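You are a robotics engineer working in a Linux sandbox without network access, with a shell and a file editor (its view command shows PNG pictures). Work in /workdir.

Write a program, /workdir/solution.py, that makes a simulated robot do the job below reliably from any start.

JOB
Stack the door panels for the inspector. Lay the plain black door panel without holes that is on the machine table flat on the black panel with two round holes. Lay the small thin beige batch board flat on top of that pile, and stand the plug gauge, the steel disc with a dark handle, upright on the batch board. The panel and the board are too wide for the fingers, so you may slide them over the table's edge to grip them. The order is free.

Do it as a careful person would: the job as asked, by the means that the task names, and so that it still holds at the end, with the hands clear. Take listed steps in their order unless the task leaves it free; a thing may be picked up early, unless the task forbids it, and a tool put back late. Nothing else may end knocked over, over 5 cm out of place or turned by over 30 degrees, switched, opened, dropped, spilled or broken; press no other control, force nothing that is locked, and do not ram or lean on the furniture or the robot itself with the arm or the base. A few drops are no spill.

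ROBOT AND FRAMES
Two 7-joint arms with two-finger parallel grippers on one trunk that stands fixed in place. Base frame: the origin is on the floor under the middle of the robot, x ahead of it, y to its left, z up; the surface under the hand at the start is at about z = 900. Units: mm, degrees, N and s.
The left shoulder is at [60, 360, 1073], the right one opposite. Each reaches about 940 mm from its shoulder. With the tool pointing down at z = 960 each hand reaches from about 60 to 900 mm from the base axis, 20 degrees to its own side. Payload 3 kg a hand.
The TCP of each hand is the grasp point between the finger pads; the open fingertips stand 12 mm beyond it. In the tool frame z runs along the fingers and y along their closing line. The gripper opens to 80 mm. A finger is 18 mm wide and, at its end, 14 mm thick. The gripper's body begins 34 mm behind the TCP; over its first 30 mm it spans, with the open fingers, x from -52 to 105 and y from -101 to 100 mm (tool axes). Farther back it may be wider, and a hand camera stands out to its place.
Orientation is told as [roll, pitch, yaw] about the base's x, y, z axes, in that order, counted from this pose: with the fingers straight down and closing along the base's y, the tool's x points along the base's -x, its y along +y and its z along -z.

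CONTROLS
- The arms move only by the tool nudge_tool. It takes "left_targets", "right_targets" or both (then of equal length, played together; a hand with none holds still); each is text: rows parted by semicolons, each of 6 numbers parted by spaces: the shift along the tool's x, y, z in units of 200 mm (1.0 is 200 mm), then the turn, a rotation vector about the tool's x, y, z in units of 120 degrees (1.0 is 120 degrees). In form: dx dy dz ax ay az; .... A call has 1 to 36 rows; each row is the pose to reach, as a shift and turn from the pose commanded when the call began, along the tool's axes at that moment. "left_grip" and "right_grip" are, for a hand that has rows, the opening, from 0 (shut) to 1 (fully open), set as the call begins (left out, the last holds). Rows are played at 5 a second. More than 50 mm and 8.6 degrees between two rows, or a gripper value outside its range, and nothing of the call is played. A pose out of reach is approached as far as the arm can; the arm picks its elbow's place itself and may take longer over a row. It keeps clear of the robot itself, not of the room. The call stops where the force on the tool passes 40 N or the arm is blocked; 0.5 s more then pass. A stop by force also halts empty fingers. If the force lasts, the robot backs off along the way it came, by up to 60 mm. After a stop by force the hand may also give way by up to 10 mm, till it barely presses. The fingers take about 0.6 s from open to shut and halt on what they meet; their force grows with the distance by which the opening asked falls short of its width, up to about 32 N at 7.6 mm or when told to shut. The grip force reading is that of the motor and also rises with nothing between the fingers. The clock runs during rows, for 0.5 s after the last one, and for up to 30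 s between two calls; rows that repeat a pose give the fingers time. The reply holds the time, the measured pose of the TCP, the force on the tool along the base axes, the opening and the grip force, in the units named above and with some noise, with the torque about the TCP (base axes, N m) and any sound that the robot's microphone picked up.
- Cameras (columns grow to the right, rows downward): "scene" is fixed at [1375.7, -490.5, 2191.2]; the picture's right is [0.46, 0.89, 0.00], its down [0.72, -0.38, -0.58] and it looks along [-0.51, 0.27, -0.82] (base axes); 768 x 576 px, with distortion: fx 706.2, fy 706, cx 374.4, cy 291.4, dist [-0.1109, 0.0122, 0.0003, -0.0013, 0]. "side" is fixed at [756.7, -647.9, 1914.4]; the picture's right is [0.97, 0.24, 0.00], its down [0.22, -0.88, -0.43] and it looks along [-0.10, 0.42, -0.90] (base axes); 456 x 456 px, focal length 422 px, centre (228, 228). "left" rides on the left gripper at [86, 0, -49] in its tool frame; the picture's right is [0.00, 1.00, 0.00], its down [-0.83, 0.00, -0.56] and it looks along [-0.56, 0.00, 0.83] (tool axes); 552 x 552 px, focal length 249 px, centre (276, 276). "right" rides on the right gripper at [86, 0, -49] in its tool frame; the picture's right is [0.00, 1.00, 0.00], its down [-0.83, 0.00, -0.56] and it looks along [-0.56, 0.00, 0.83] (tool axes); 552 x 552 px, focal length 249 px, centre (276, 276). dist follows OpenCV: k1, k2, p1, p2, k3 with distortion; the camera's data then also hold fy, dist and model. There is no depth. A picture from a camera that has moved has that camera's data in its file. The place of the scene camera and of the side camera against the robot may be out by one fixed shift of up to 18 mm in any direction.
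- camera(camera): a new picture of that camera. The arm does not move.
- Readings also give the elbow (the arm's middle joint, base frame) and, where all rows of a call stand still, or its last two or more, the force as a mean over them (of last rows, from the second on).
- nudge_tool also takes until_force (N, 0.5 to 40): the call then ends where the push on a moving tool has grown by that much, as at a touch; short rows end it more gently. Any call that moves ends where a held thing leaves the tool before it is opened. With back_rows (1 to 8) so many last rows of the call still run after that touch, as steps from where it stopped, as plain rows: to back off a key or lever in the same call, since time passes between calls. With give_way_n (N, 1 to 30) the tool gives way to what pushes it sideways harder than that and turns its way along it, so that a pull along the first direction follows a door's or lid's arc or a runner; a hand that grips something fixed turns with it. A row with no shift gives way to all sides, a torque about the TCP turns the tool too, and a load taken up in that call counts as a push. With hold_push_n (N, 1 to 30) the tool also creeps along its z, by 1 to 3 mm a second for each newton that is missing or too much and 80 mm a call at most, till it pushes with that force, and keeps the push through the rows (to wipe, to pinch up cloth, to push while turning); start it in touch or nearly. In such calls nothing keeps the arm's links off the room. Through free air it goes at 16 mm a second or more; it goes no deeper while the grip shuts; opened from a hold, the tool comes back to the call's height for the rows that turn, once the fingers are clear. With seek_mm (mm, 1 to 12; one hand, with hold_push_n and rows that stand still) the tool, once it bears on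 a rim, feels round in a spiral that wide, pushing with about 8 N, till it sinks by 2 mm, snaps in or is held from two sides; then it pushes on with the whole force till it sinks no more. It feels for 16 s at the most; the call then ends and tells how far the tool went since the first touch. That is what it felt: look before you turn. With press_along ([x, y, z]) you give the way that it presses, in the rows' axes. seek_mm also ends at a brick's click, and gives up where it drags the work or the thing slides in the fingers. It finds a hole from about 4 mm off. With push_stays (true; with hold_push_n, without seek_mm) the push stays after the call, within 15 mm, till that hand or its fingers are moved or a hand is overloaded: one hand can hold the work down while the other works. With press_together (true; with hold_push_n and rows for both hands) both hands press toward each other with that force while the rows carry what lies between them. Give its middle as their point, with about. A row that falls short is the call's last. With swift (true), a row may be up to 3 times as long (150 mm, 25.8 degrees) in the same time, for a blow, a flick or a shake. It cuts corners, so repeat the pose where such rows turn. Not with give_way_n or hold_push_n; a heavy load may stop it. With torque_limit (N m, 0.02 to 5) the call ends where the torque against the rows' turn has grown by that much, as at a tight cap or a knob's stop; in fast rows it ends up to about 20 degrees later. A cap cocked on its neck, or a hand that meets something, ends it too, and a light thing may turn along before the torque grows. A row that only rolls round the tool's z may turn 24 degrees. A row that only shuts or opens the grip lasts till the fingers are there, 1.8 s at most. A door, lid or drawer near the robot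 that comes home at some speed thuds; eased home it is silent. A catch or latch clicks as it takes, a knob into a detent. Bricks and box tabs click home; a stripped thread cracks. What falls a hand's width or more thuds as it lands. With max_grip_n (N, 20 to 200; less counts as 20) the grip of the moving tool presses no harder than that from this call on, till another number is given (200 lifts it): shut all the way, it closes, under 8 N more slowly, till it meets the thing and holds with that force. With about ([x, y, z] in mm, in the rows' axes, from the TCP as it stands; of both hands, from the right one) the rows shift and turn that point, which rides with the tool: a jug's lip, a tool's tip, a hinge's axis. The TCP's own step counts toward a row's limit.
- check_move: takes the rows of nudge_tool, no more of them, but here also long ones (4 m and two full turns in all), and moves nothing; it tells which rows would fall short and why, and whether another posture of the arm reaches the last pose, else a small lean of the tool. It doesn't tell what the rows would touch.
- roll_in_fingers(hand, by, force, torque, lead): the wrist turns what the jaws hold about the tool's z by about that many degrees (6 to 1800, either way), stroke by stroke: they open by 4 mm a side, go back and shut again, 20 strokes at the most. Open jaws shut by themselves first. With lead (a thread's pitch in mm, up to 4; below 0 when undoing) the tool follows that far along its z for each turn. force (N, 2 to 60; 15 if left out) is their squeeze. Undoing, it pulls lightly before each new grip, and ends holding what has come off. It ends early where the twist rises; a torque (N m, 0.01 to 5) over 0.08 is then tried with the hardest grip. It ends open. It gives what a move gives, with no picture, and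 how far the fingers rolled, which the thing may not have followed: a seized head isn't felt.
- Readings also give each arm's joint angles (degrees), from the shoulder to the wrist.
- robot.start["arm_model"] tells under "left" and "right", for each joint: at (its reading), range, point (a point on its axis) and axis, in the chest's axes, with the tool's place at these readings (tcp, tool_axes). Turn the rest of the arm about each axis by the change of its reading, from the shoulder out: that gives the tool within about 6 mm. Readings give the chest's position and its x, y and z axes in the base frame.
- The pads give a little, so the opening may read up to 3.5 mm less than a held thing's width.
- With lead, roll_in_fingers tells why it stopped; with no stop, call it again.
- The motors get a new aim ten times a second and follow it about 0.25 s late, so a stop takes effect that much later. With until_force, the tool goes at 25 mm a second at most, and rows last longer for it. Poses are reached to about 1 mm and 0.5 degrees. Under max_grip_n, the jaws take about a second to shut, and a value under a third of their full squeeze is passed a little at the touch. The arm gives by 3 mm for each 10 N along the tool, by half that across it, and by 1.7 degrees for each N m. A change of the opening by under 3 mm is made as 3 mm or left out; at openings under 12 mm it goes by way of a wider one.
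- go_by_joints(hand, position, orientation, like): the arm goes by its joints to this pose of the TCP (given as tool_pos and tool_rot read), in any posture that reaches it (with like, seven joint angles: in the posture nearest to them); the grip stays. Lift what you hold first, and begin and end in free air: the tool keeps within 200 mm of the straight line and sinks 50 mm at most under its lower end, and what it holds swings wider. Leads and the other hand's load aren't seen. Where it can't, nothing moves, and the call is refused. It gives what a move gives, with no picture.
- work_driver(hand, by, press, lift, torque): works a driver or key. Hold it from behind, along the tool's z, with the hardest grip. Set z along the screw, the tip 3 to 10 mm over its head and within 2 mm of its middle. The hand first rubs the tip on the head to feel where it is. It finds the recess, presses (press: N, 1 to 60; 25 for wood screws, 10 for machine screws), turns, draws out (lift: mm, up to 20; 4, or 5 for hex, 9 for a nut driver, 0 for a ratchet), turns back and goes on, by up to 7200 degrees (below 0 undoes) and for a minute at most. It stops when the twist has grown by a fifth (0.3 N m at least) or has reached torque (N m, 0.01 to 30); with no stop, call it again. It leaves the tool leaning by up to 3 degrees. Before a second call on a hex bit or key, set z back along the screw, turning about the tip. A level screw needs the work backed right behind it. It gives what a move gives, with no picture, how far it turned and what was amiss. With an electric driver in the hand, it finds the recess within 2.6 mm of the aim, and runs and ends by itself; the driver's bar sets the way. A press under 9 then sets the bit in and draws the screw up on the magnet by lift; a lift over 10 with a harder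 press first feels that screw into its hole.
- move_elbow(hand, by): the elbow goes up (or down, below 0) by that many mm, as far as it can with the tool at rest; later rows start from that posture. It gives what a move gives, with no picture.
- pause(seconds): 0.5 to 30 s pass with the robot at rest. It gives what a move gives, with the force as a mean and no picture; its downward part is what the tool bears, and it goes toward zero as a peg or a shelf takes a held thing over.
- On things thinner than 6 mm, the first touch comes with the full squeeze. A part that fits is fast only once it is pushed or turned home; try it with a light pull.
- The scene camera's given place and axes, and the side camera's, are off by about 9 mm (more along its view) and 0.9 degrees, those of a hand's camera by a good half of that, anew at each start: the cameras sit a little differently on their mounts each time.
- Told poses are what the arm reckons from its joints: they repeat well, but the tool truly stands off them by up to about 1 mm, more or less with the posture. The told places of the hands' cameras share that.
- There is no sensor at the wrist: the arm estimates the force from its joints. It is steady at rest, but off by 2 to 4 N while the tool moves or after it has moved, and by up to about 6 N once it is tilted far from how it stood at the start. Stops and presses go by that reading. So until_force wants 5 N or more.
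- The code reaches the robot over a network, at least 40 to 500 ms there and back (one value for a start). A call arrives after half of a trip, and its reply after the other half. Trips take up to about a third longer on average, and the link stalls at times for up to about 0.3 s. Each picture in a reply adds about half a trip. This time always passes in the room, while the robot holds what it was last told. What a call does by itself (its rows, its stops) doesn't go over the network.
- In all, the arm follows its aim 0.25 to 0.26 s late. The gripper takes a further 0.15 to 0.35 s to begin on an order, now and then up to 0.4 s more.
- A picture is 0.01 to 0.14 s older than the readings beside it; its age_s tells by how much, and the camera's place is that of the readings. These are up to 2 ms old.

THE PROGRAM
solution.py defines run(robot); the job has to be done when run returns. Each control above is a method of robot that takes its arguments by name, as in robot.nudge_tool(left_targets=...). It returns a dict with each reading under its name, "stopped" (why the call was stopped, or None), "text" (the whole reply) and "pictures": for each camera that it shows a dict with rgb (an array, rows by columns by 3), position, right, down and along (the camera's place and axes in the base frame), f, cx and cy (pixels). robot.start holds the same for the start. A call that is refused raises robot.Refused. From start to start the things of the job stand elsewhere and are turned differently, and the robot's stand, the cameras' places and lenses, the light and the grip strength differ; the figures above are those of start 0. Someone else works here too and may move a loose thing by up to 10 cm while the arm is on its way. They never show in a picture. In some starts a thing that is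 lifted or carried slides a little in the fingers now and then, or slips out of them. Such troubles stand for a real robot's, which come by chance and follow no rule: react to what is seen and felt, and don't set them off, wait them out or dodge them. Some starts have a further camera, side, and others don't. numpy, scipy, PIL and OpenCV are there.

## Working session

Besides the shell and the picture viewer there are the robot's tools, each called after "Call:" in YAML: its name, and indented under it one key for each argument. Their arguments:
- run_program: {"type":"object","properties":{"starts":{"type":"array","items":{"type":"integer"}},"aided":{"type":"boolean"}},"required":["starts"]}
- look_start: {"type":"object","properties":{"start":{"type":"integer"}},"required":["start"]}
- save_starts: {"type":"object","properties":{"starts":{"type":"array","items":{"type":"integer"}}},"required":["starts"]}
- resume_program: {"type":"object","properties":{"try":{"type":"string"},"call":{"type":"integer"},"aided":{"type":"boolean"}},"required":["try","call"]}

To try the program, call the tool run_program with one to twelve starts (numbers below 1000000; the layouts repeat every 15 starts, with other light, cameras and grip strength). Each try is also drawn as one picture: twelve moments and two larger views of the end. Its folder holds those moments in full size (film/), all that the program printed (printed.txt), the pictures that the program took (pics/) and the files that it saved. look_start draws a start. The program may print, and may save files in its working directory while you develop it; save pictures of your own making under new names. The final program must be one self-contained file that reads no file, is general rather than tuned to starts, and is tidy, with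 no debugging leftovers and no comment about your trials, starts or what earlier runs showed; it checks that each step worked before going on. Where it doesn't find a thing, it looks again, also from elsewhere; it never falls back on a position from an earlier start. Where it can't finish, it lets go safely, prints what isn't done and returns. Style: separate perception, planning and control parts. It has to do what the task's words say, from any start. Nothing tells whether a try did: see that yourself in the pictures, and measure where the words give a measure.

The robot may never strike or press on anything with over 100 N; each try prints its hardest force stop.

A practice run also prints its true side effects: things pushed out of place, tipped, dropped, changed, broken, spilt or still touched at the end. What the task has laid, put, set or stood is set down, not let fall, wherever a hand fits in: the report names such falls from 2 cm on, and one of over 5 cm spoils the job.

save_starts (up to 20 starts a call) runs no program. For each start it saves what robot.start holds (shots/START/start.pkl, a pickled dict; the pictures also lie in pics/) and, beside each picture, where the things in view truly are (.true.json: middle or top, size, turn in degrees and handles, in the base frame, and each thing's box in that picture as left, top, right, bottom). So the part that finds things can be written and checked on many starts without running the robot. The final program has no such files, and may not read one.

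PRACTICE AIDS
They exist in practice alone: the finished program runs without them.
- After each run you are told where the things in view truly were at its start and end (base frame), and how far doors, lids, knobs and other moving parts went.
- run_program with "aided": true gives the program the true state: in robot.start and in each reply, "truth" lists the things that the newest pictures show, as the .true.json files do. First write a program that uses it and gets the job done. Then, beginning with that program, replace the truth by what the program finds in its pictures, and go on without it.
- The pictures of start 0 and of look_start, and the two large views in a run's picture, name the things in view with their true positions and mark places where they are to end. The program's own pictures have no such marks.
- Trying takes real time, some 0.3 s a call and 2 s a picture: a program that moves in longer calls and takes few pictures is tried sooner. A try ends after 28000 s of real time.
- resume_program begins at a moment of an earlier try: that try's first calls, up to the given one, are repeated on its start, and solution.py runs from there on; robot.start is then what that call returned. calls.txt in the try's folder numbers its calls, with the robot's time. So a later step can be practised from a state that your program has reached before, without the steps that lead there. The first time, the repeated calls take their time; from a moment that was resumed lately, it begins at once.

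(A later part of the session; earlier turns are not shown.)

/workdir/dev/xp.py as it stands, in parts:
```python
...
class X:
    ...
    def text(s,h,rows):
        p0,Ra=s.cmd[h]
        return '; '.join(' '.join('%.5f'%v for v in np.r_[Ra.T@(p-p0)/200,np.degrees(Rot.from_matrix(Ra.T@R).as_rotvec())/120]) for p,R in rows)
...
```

```bash
cd /workdir/runs/044_start801 && sed -n '150,460p' calls.txt | cut -c1-150
```

```text
150 315.3 s nudge_tool
151 317.9 s nudge_tool
152 319.7 s nudge_tool
153 319.8 s camera
154 319.9 s camera
155 323.0 s nudge_tool
156 323.1 s camera
157 323.2 s camera
158 323.3 s camera
159 326.2 s nudge_tool
160 327.5 s go_by_joints
161 329.1 s nudge_tool
162 330.4 s go_by_joints
163 331.8 s nudge_tool
164 333.1 s go_by_joints
165 334.4 s nudge_tool
166 335.8 s go_by_joints
167 337.1 s nudge_tool
168 337.2 s camera
169 337.3 s camera
170 337.4 s camera
171 340.0 s nudge_tool
172 341.2 s go_by_joints
173 342.6 s go_by_joints
174 343.9 s go_by_joints
175 344.9 s nudge_tool
176 345.0 s camera
177 345.1 s camera
178 345.2 s camera
179 355.3 s nudge_tool
180 356.7 s go_by_joints
181 358.5 s nudge_tool
182 358.6 s camera
183 358.7 s camera
184 358.8 s camera
185 361.1 s nudge_tool
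186 363.6 s nudge_tool
187 364.7 s nudge_tool
188 364.8 s camera
189 364.9 s camera
190 367.0 s nudge_tool
191 368.2 s go_by_joints
192 368.3 s camera
193 368.4 s camera
194 368.5 s camera
195 372.0 s nudge_tool
196 373.0 s nudge_tool
197 373.1 s camera
198 373.2 s camera
199 373.3 s camera
200 379.1 s nudge_tool
201 379.2 s camera
202 379.3 s camera
203 379.4 s camera
204 390.1 s nudge_tool
205 392.6 s nudge_tool
206 394.2 s nudge_tool
207 394.3 s camera
208 394.4 s camera
209 394.5 s camera
210 395.1 s camera
211 395.2 s camera
212 408.8 s nudge_tool
213 408.9 s camera
214 409.0 s camera
215 409.1 s camera
216 411.3 s nudge_tool
217 413.1 s nudge_tool
218 414.3 s nudge_tool
219 414.4 s camera
220 414.5 s camera
221 417.3 s nudge_tool
222 417.3 s camera
223 417.4 s camera
224 417.5 s camera
225 421.7 s nudge_tool
226 421.7 s camera
227 421.8 s camera
228 421.9 s camera
229 427.8 s nudge_tool
230 427.9 s camera
231 428.0 s camera
232 428.1 s camera
233 438.7 s nudge_tool
234 441.1 s nudge_tool
235 442.8 s nudge_tool
236 442.9 s camera
237 443.0 s camera
238 443.1 s camera
239 443.9 s camera
240 444.0 s camera
241 458.1 s nudge_tool
242 458.2 s camera
243 458.3 s camera
244 458.4 s camera
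245 460.7 s nudge_tool
246 462.3 s nudge_tool
247 463.5 s nudge_tool
248 463.5 s camera
249 463.6 s camera
250 466.6 s nudge_tool
251 466.7 s camera
252 466.8 s camera
253 466.9 s camera
254 481.5 s nudge_tool
255 483.5 s go_by_joints
256 485.3 s nudge_tool
257 485.3 s camera
258 485.4 s camera
259 485.5 s camera
260 487.7 s nudge_tool
261 491.1 s nudge_tool
262 494.1 s nudge_tool
263 497.0 s nudge_tool
264 500.0 s nudge_tool
265 503.0 s nudge_tool
266 504.1 s nudge_tool
267 505.1 s nudge_tool
268 507.0 s nudge_tool
269 507.1 s camera
270 507.1 s camera
271 507.2 s camera
272 510.5 s nudge_tool
273 511.9 s go_by_joints
274 514.5 s nudge_tool
275 515.8 s go_by_joints
276 518.0 s nudge_tool
277 519.2 s go_by_joints
278 520.2 s nudge_tool
279 520.2 s camera
280 520.3 s camera
281 520.4 s camera
282 523.6 s nudge_tool
283 526.4 s nudge_tool
284 532.6 s nudge_tool
285 538.9 s nudge_tool
286 541.1 s nudge_tool
287 544.0 s nudge_tool
288 545.8 s nudge_tool
289 545.9 s camera
290 546.0 s camera
291 548.5 s nudge_tool
292 548.5 s camera
293 548.6 s camera
294 548.7 s camera
295 551.2 s go_by_joints
296 552.5 s go_by_joints
297 553.5 s nudge_tool
298 553.5 s camera
299 553.6 s camera
300 553.7 s camera
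301 559.4 s nudge_tool
302 560.7 s go_by_joints
303 564.1 s nudge_tool
304 565.1 s go_by_joints
305 565.2 s camera
306 565.3 s camera
307 565.4 s camera
308 571.6 s nudge_tool
309 574.6 s nudge_tool
310 574.6 s camera
311 574.8 s camera
312 574.9 s camera
313 579.3 s nudge_tool
314 579.4 s camera
315 579.5 s camera
316 579.6 s camera
317 583.1 s nudge_tool
318 584.4 s go_by_joints
319 587.1 s nudge_tool
320 587.1 s camera
321 587.3 s camera
322 587.4 s camera
323 590.1 s nudge_tool
324 592.3 s go_by_joints
325 593.7 s go_by_joints
326 593.8 s camera
327 593.9 s camera
328 594.0 s camera
329 597.0 s nudge_tool
330 598.5 s go_by_joints
331 599.6 s nudge_tool
332 599.7 s camera
333 599.8 s camera
334 599.9 s camera
335 603.5 s nudge_tool
336 604.9 s go_by_joints
337 607.5 s nudge_tool
338 608.8 s go_by_joints
339 610.2 s go_by_joints
340 611.8 s go_by_joints
341 613.5 s nudge_tool
342 615.0 s go_by_joints
343 620.6 s nudge_tool
344 622.1 s go_by_joints
345 625.9 s nudge_tool
346 629.6 s nudge_tool
347 630.6 s nudge_tool
348 630.7 s camera
349 630.8 s camera
350 630.9 s camera
351 634.3 s nudge_tool
352 635.6 s go_by_joints
353 636.9 s go_by_joints
354 638.1 s go_by_joints
355 639.4 s go_by_joints
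356 639.5 s camera
357 639.6 s camera
358 639.7 s camera
359 642.6 s nudge_tool
360 643.8 s go_by_joints
361 643.9 s camera
362 644.0 s camera
363 644.1 s camera
364 648.3 s nudge_tool
365 649.6 s go_by_joints
366 651.0 s go_by_joints
367 652.1 s go_by_joints
368 652.2 s camera
369 652.3 s camera
370 652.4 s camera
371 653.4 s camera
372 653.5 s camera
373 660.2 s go_by_joints
374 661.8 s nudge_tool
375 663.1 s go_by_joints
376 665.6 s nudge_tool
377 667.0 s nudge_tool
378 668.3 s go_by_joints
379 672.3 s nudge_tool
380 675.1 s nudge_tool
381 676.0 s nudge_tool
382 676.1 s camera
383 676.2 s camera
```

```bash
cd /workdir/runs/044_start801 && ls pics/*.png | sed 's#pics/##' | tr '\n' ' ' | fold -w 200 | tail -12; cat > /tmp/sheet.py <<'E'
import sys,glob,os
from PIL import Image, ImageDraw
d,cam,a,b=sys.argv[1],sys.argv[2],int(sys.argv[3]),int(sys.argv[4])
fs=[f for f in sorted(glob.glob(d+'/pics/*_%s.png'%cam)) if a<=int(os.path.basename(f)[:3])<=b]
n=len(fs); cols=4; w=400
rows=(n+cols-1)//cols
S=Image.new('RGB',(cols*w,rows*w))
for i,f in enumerate(fs):
    im=Image.open(f).convert('RGB'); im.thumbnail((w,w))
    ImageDraw.Draw(im).text((4,4),os.path.basename(f),fill=(255,255,0))
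    S.paste(im,((i%cols)*w,(i//cols)*w))
S.save(sys.argv[5]); print(n)
E
python3 /tmp/sheet.py . right 286 335 /workdir/out/sheet.png; python3 /tmp/sheet.py . side 286 335 /workdir/out/sheet2.png
```

```text
000_left.png 000_right.png 000_scene.png 000_side.png 015_scene.png 016_side.png 027_scene.png 028_left.png 029_side.png 040_scene.png 041_left.png 042_side.png 066_scene.png 067_left.png 068_side.png
 083_scene.png 084_side.png 090_scene.png 091_right.png 092_side.png 105_scene.png 106_right.png 107_side.png 112_scene.png 113_right.png 114_side.png 127_scene.png 128_right.png 129_side.png 142_scen
e.png 143_right.png 144_side.png 148_scene.png 149_right.png 150_side.png 159_scene.png 160_right.png 161_side.png 167_scene.png 168_right.png 169_side.png 180_scene.png 181_side.png 183_scene.png 184
_right.png 185_side.png 195_scene.png 196_right.png 197_side.png 203_scene.png 204_right.png 205_side.png 209_scene.png 210_right.png 211_side.png 215_scene.png 216_side.png 219_scene.png 220_right.pn
g 221_side.png 224_scene.png 225_right.png 226_side.png 228_scene.png 229_right.png 230_side.png 234_scene.png 235_right.png 236_side.png 237_scene.png 238_side.png 240_scene.png 241_right.png 242_sid
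e.png 246_scene.png 247_side.png 249_scene.png 250_right.png 251_side.png 253_scene.png 254_right.png 255_side.png 257_scene.png 258_right.png 259_side.png 263_scene.png 264_right.png 265_side.png 266
_scene.png 267_side.png 269_scene.png 270_right.png 271_side.png 275_scene.png 276_side.png 278_scene.png 279_right.png 280_side.png 284_scene.png 285_right.png 286_side.png 296_scene.png 297_right.pn
g 298_side.png 306_scene.png 307_right.png 308_side.png 316_scene.png 317_side.png 319_scene.png 320_right.png 321_side.png 325_scene.png 326_right.png 327_side.png 332_scene.png 333_right.png 334_sid
e.png 337_scene.png 338_right.png 339_side.png 341_scene.png 342_right.png 343_side.png 347_scene.png 348_right.png 349_side.png 353_scene.png 354_right.png 355_side.png 359_scene.png 360_right.png 36
1_side.png 375_scene.png 376_left.png 377_side.png 383_scene.png 384_left.png 385_side.png 388_scene.png 389_left.png 390_side.png 395_scene.png 396_left.png 397_side.png 398_scene.png 399_side.png 40
9_scene.png 410_side.png 5
7
```

```bash
cd /workdir/runs/044_start801 && python3 /tmp/sheet.py . right 278 361 /workdir/out/sheet.png; python3 /tmp/sheet.py . side 278 361 /workdir/out/sheet2.png
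```

```text
12
13
```

View /workdir/out/sheet.png

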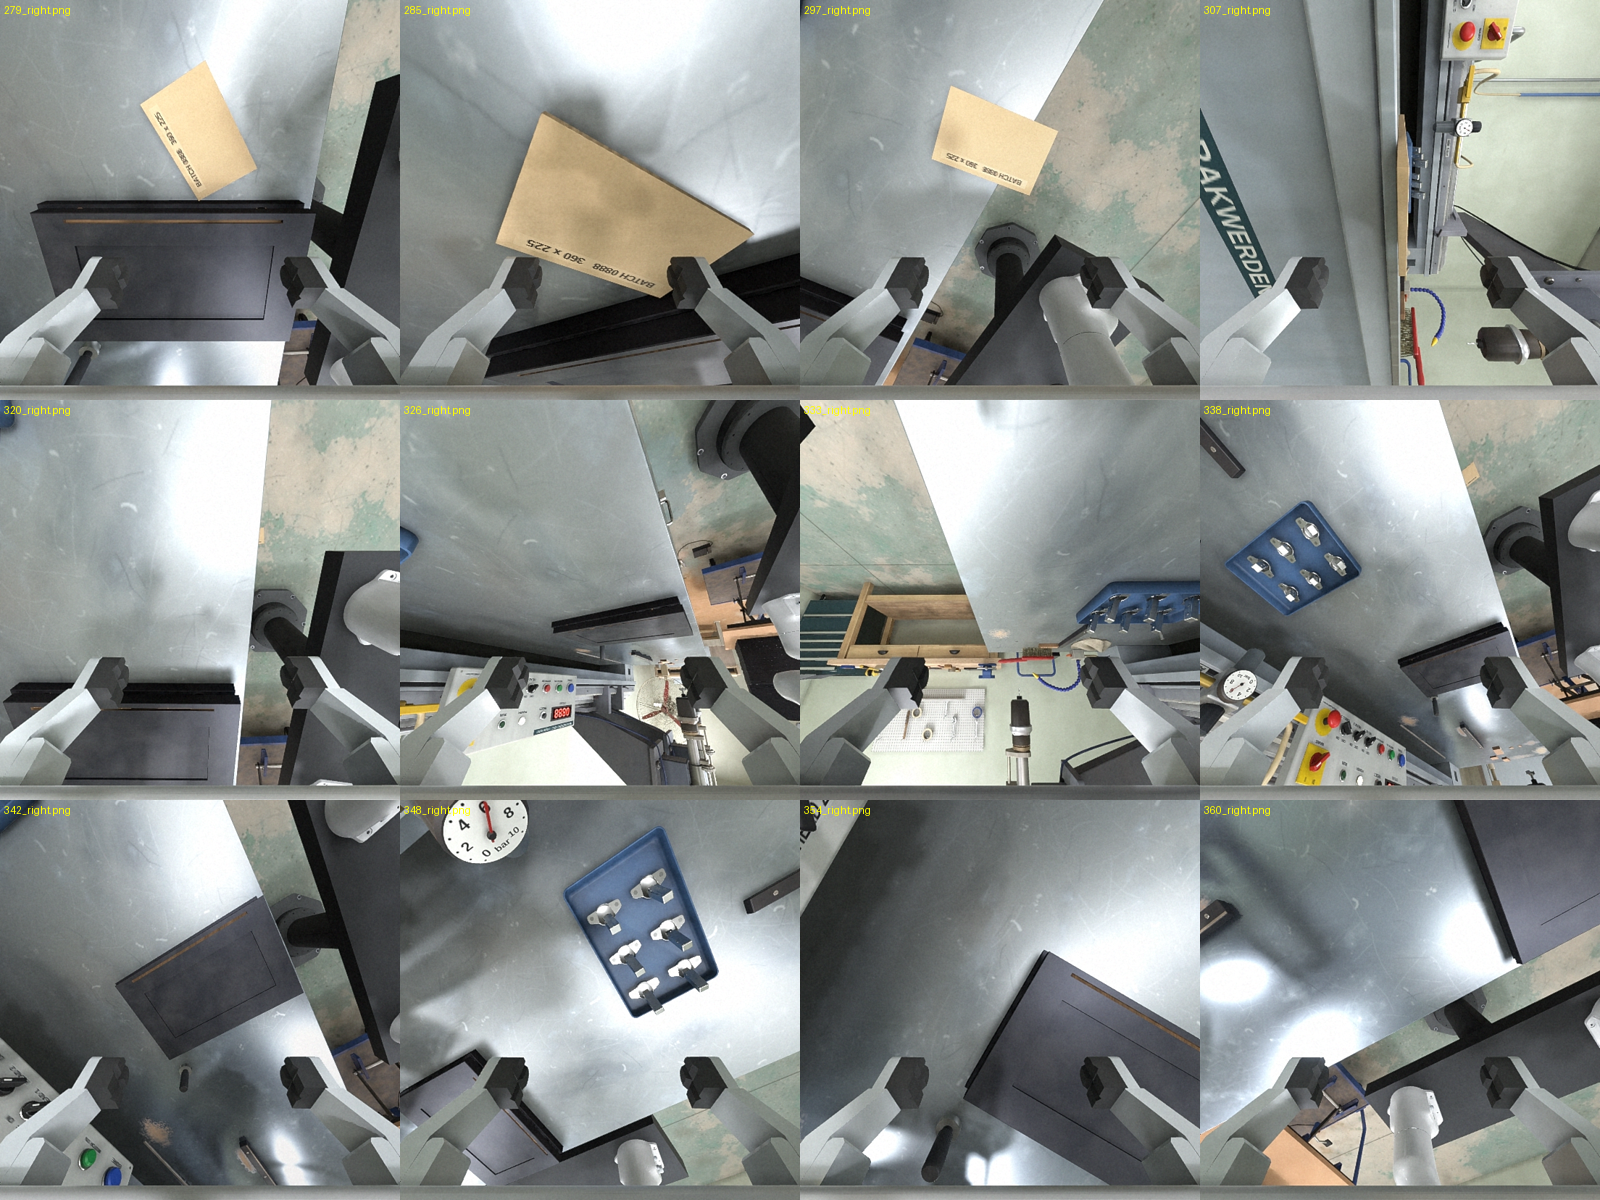

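View /workdir/out/sheet2.png

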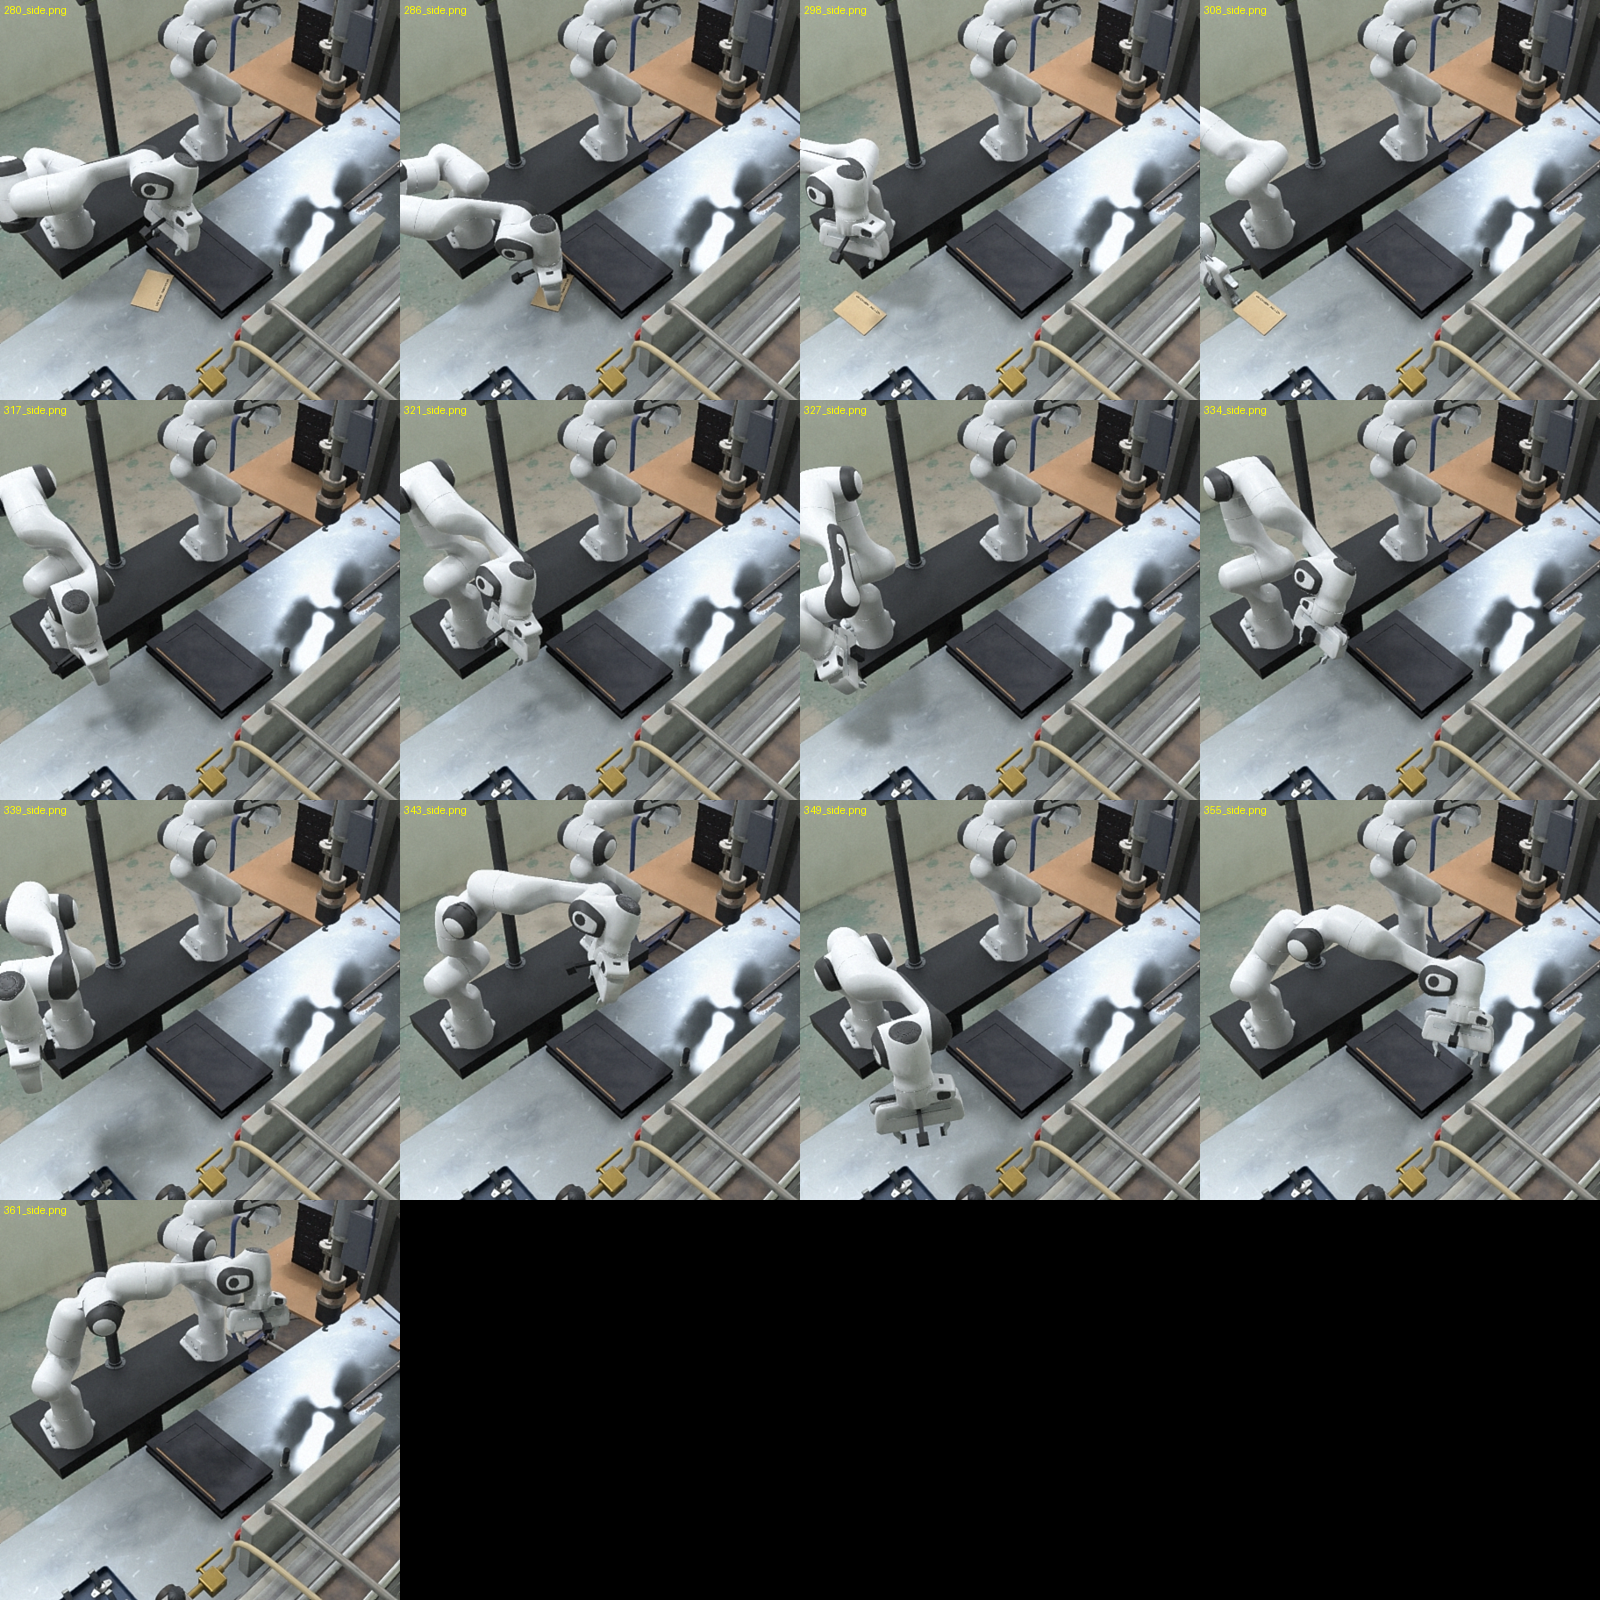

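```bash
cd /workdir/runs/044_start801 && ls film; grep -n "def \|^class " /workdir/solution.py | sed -n '1,400p' | awk -F: '{printf "%s:%s | ", $1, $2}' | sed 's/    def /·/g; s/(self[^|]*|/ |/g' | cut -c1-9000
```

```text
00_0s.png
01_83s.png
02_170s.png
03_260s.png
04_373s.png
05_417s.png
06_444s.png
07_520s.png
08_579s.png
09_631s.png
10_652s.png
11_676s.png
25:def unit(v) | 30:def wrap(angle, period=360.0) | 35:def heading_vector(heading) | 39:def heading_of(v) | 43:def dot(a, b) | 47:def leading(flags) | 52:def cross_matrix(v) | 56:def turn_about(axis, degrees) | 62:def frame(position=(0, 0, 0), axes=None) | 71:def frames(positions, axes) | 77:def flat_frame(x, y, z, yaw) | 81:def place_of(pose) | 86:def place_frames(places, height=0.0) | 90:def rest_of(pose) | 95:def moved_to(pose, place) | 100:def is_upright(pose) | 104:def inverse(pose) | 108:def apply(pose, points) | 112:def shifted(pose, by) | 117:def backed_off(pose, distance) | 122:def pose_gap(a, b) | 128:def nearest_pose(poses, pose) | 133:def interpolate(start, poses, step=40.0, turn=7.0) | 147:def subdivide(corners, steps) | 157:def tool_axes(heading, pitch, roll) | 170:class Block | 176:·spanning(pose, x, y, z) | 182:·middle | 186:·yaw | 190:·top | 193:·grown | 196:·outline | 201:·covers | 206:·gap_to | 258:def turned(axis, angles, vectors) | 265:def angle_about(axis, start, end) | 271:def angles_for(axis, vector, direction, wanted) | 280:class ArmModel | 283:·__init__ | 299:·_set_joints | 307:·links | 315:·tools | 318:·tool | 321:·bulge | 326:·balls | 332:·limit_margin | 335:·solve | 348:    ·branch(joint, angles) | 377:·_into_range | 381:·track | 450:class Layout | 459:·without | 462:·things | 465:·below | 469:·above | 472:·is_covered | 479:·table_height | 483:·inward | 487:·depth_of | 491:·part | 494:·floor_under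 | 503:·resting_pose | 526:def mount_frame(error) | 531:def edge_masks(tones, valid) | 544:def colour_masks(rgb, tones) | 552:class View | 555:·__init__ | 569:·_straightened(picture) | 582:·pose | 585:·pixels | 591:·_rays | 596:·box_depths | 609:·ball_depths | 624:class Shape | 636:·body | 641:def edge_rows(points, pieces, face, other_face, weight, offset=0.0) | 654:def line_edge(start, end, spacing, face, other_face, weight=1.0, offset=0.0) | 661:def rim_edges(corners, spacing, face=None, weight=1.0) | 668:def box_edges(x, y, z, spacing) | 674:def ring_edges(middle, radius, count, face=None, weight=1.0) | 680:def post_edges(foot, height, radius, spacing) | 686:def spot_grid(xs, ys, zs) | 690:def panel_shape(bored) | 703:def board_shape() | 708:def standing_board_shape() | 717:def gauge_shape() | 726:def machine_shape() | 762:class Sighting | 776:·evidence | 780:·is_good | 784:·is_whole | 789:class Matcher | 794:·__init__ | 799:·_poses | 804:·_turned(poses, vectors) | 807:·_project | 813:·_edges | 828:·_look_up | 836:·_colour | 839:·_match | 859:·evidence | 864:·steps | 868:·_climb | 877:·near | 883:    ·cost(places) | 889:·likely_places | 901:·sighting | 918:·shows_lettering | 929:def distinct(places, scores, apart, most) | 938:def hand_camera_shift(view, opening) | 943:·lightness(shifts, aside) | 961:class Belief | 973:·__init__ | 979:·__getitem__ | 982:·begin | 988:·mount | 993:·spread | 996:·sightings_of | 999:·_equations | 1012:·surprise | 1020:·add | 1048:def hand_hiders(model, posture, tool, opening) | 1055:def machine_places() | 1063:class Guess | 1069:·evidence | 1073:·good | 1077:·whole | 1081:class Finder | 1084:·__init__ | 1090:·matchers | 1094:·check | 1105:·_is_other_panel | 1113:·machine_guess | 1120:·thing_guesses | 1139:·other_rests | 1150:class Sight |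 1156:·__init__ | 1165:·layout | 1171:·is_sure | 1178:·_is_close | 1181:·is_seen | 1185:·is_face_down | 1189:·expect | 1199:·_begin | 1203:·calibrate | 1209:·study | 1228:·_finder | 1233:·_follow_machine | 1246:·_follow_covered | 1257:·_follow | 1270:·_read_lettering | 1275:·_search | 1279:    ·consider(guesses) | 1297:·_is_missed | 1308:def ball_grid(size, spacing) | 1316:def moved_balls(pose, balls) | 1320:def ball_middles(poses, balls) | 1325:def ball_gaps(middles, radii, other_middles, other_radii) | 1333:def hand_balls(opening=FULL_OPENING) | 1338:def robot_balls(model, posture) | 1344:class Obstacles | 1347:·__init__ | 1356:·of(layout, leave_out=(), gauge_margin=8) | 1362:·distance | 1372:·clearance | 1377:·clearance_of | 1383:class Load | 1393:class Space | 1405:·__init__ | 1412:·without | 1415:·holding | 1418:·hand_clearance | 1421:·arm_clearance | 1437:·load_clearance | 1447:·tool_clearance | 1451:·clearance | 1454:·levelled | 1465:·postures_for | 1474:·follow | 1502:def joint_distance(a, b) | 1506:def tightness(clearance) | 1513:class Course | 1523:·steps | 1527:·shifted | 1532:class Fit | 1540:·cost | 1544:def padded(runs) | 1550:def starting_postures(space, tools, most) | 1565:def fit_courses(space, courses, most=8) | 1580:def course_outcome(space, posture, course) | 1586:class Router | 1594:·__init__ | 1600:·find | 1621:·_length(way) | 1624:·_spare | 1629:·_lines | 1640:·_creep | 1661:·_nearest(tree, postures) | 1666:·_join | 1682:·_free_postures | 1696:·_grow | 1705:·_shorten | 1721:def plan_approach(space, start, fits, random) | 1732:def rest_fits(space) | 1750:class FlatKind | 1762:·top_at | 1779:def placed(thing, place) | 1784:def rim_balls(size) | 1789:def pinches(kind) | 1800:def presses(kind) | 1809:def leans(kind) | 1821:class Manner | 1835:class Slide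 | 1842:·__init__ | 1852:·poses | 1855:·inside | 1862:·gaps | 1867:·_is_free | 1870:·_is_on_trail | 1875:·_lattice | 1892:·_nearest_node | 1900:·cost | 1903:·way | 1920:·strokes | 1925:·sidesteps | 1934:·_winding | 1943:·_strokes_along | 1956:·_shares_left(places, way) | 1965:·_strokes | 2013:class EdgeGrip | 2024:·length | 2028:·thickness | 2031:·_axes | 2035:·holding | 2041:·bearing | 2047:·load | 2055:·headroom | 2060:·pick | 2069:·lay | 2085:def bed_of(thing, heading) | 2090:class Transfer | 2099:·cost | 2110:def spread_out(fits, surcharge, count) | 2116:def plan_transfer(choices, random) | 2136:class TransferPlanner | 2139:·__init__ | 2145:·layout | 2149:·support | 2152:·in_spaces | 2158:·_bare_places | 2166:·_plan | 2174:class FlatTransfer(TransferPlanner) | 2177:·__init__ | 2183:·loaded | 2186:·puts | 2192:·_lay_courses | 2204:·_is_free(space, course, let_go_in=None) | 2212:·picks | 2230:·_edge_places | 2242:·plan | 2246:·strokes_to_edge | 2261:class BoardShift(FlatTransfer) | 2264:·__init__ | 2267:·_lay_courses | 2273:·_picks_from_above | 2282:·plan | 2291:class HandleGrip | 2300:·hold | 2305:·load | 2309:·pick | 2315:·put | 2321:class GaugeTransfer(TransferPlanner) | 2329:·__init__ | 2334:·loaded | 2337:·_fit | 2343:·_all_ways_round | 2346:·picks | 2350:·puts | 2354:·plan | 2358:class GaugeShift(GaugeTransfer) | 2361:·__init__ | 2366:·_handy_poses | 2376:·picks | 2384:·puts | 2397:class Search | 2400:·__init__ | 2405:·is_exhausted | 2408:·has_dwelt_on | 2411:·next_target | 2422:def look_fits(space, target, shun) | 2445:class Setback(Exception) | 2449:class Body | 2452:·__init__ | 2457:·call | 2465:·other | 2469:class Arm | 2476:·__init__ | 2483:·_reading | 2487:·pose | 2492:·posture | 2496:·width | 2500:·grip_force | 2504:·is_holding | 2507:·_check_hold | 2512:·play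 | 2530:·try_move | 2533:·move | 2537:·persist | 2547:·set_opening | 2552:·try_grip | 2557:·take_hold | 2564:·let_go | 2569:·travel | 2582:·_paced | 2593:·_advance | 2610:·_hop_along | 2619:·settle | 2624:·hop | 2645:def retreating(arm, poses) | 2656:def feel_top(arm, touch, sink) | 2666:def pinch_frame(arm, touch) | 2679:def slide_with(arm, course) | 2683:·has_lost_it() | 2704:def pick_up(arm, course, thickness) | 2718:def undo_pick(arm, course) | 2727:def lay_down(arm, course) | 2740:def stand_down(arm, course) | 2757:def is_level(thing) | 2761:def is_stacked(layout, name) | 2769:def is_askew(layout, name) | 2777:class Job | 2783:·__init__ | 2794:·layout | 2797:·run | 2811:·next_step | 2833:·attempt | 2843:·note_loss | 2852:·report | 2861:·space | 2866:·spaces | 2870:·is_resting | 2873:·is_retired | 2876:·rest | 2882:·retire | 2888:·prepare | 2893:·go_to | 2904:·approach | 2913:·make_ready | 2924:·study | 2930:·glance | 2938:·expect | 2942:·is_known | 2947:·look_for | 2961:·confirm | 2972:·whim | 2976:·slide | 2996:·square | 3002:·pull_down | 3011:·carrier | 3014:·loaded_space | 3018:·load | 3023:·fetch_flat | 3038:·lay_board_flat | 3044:·fetch_gauge | 3052:·carry | 3064:·deliver | 3070:·put | 3077:·put_back | 3087:def run(robot) | 
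```

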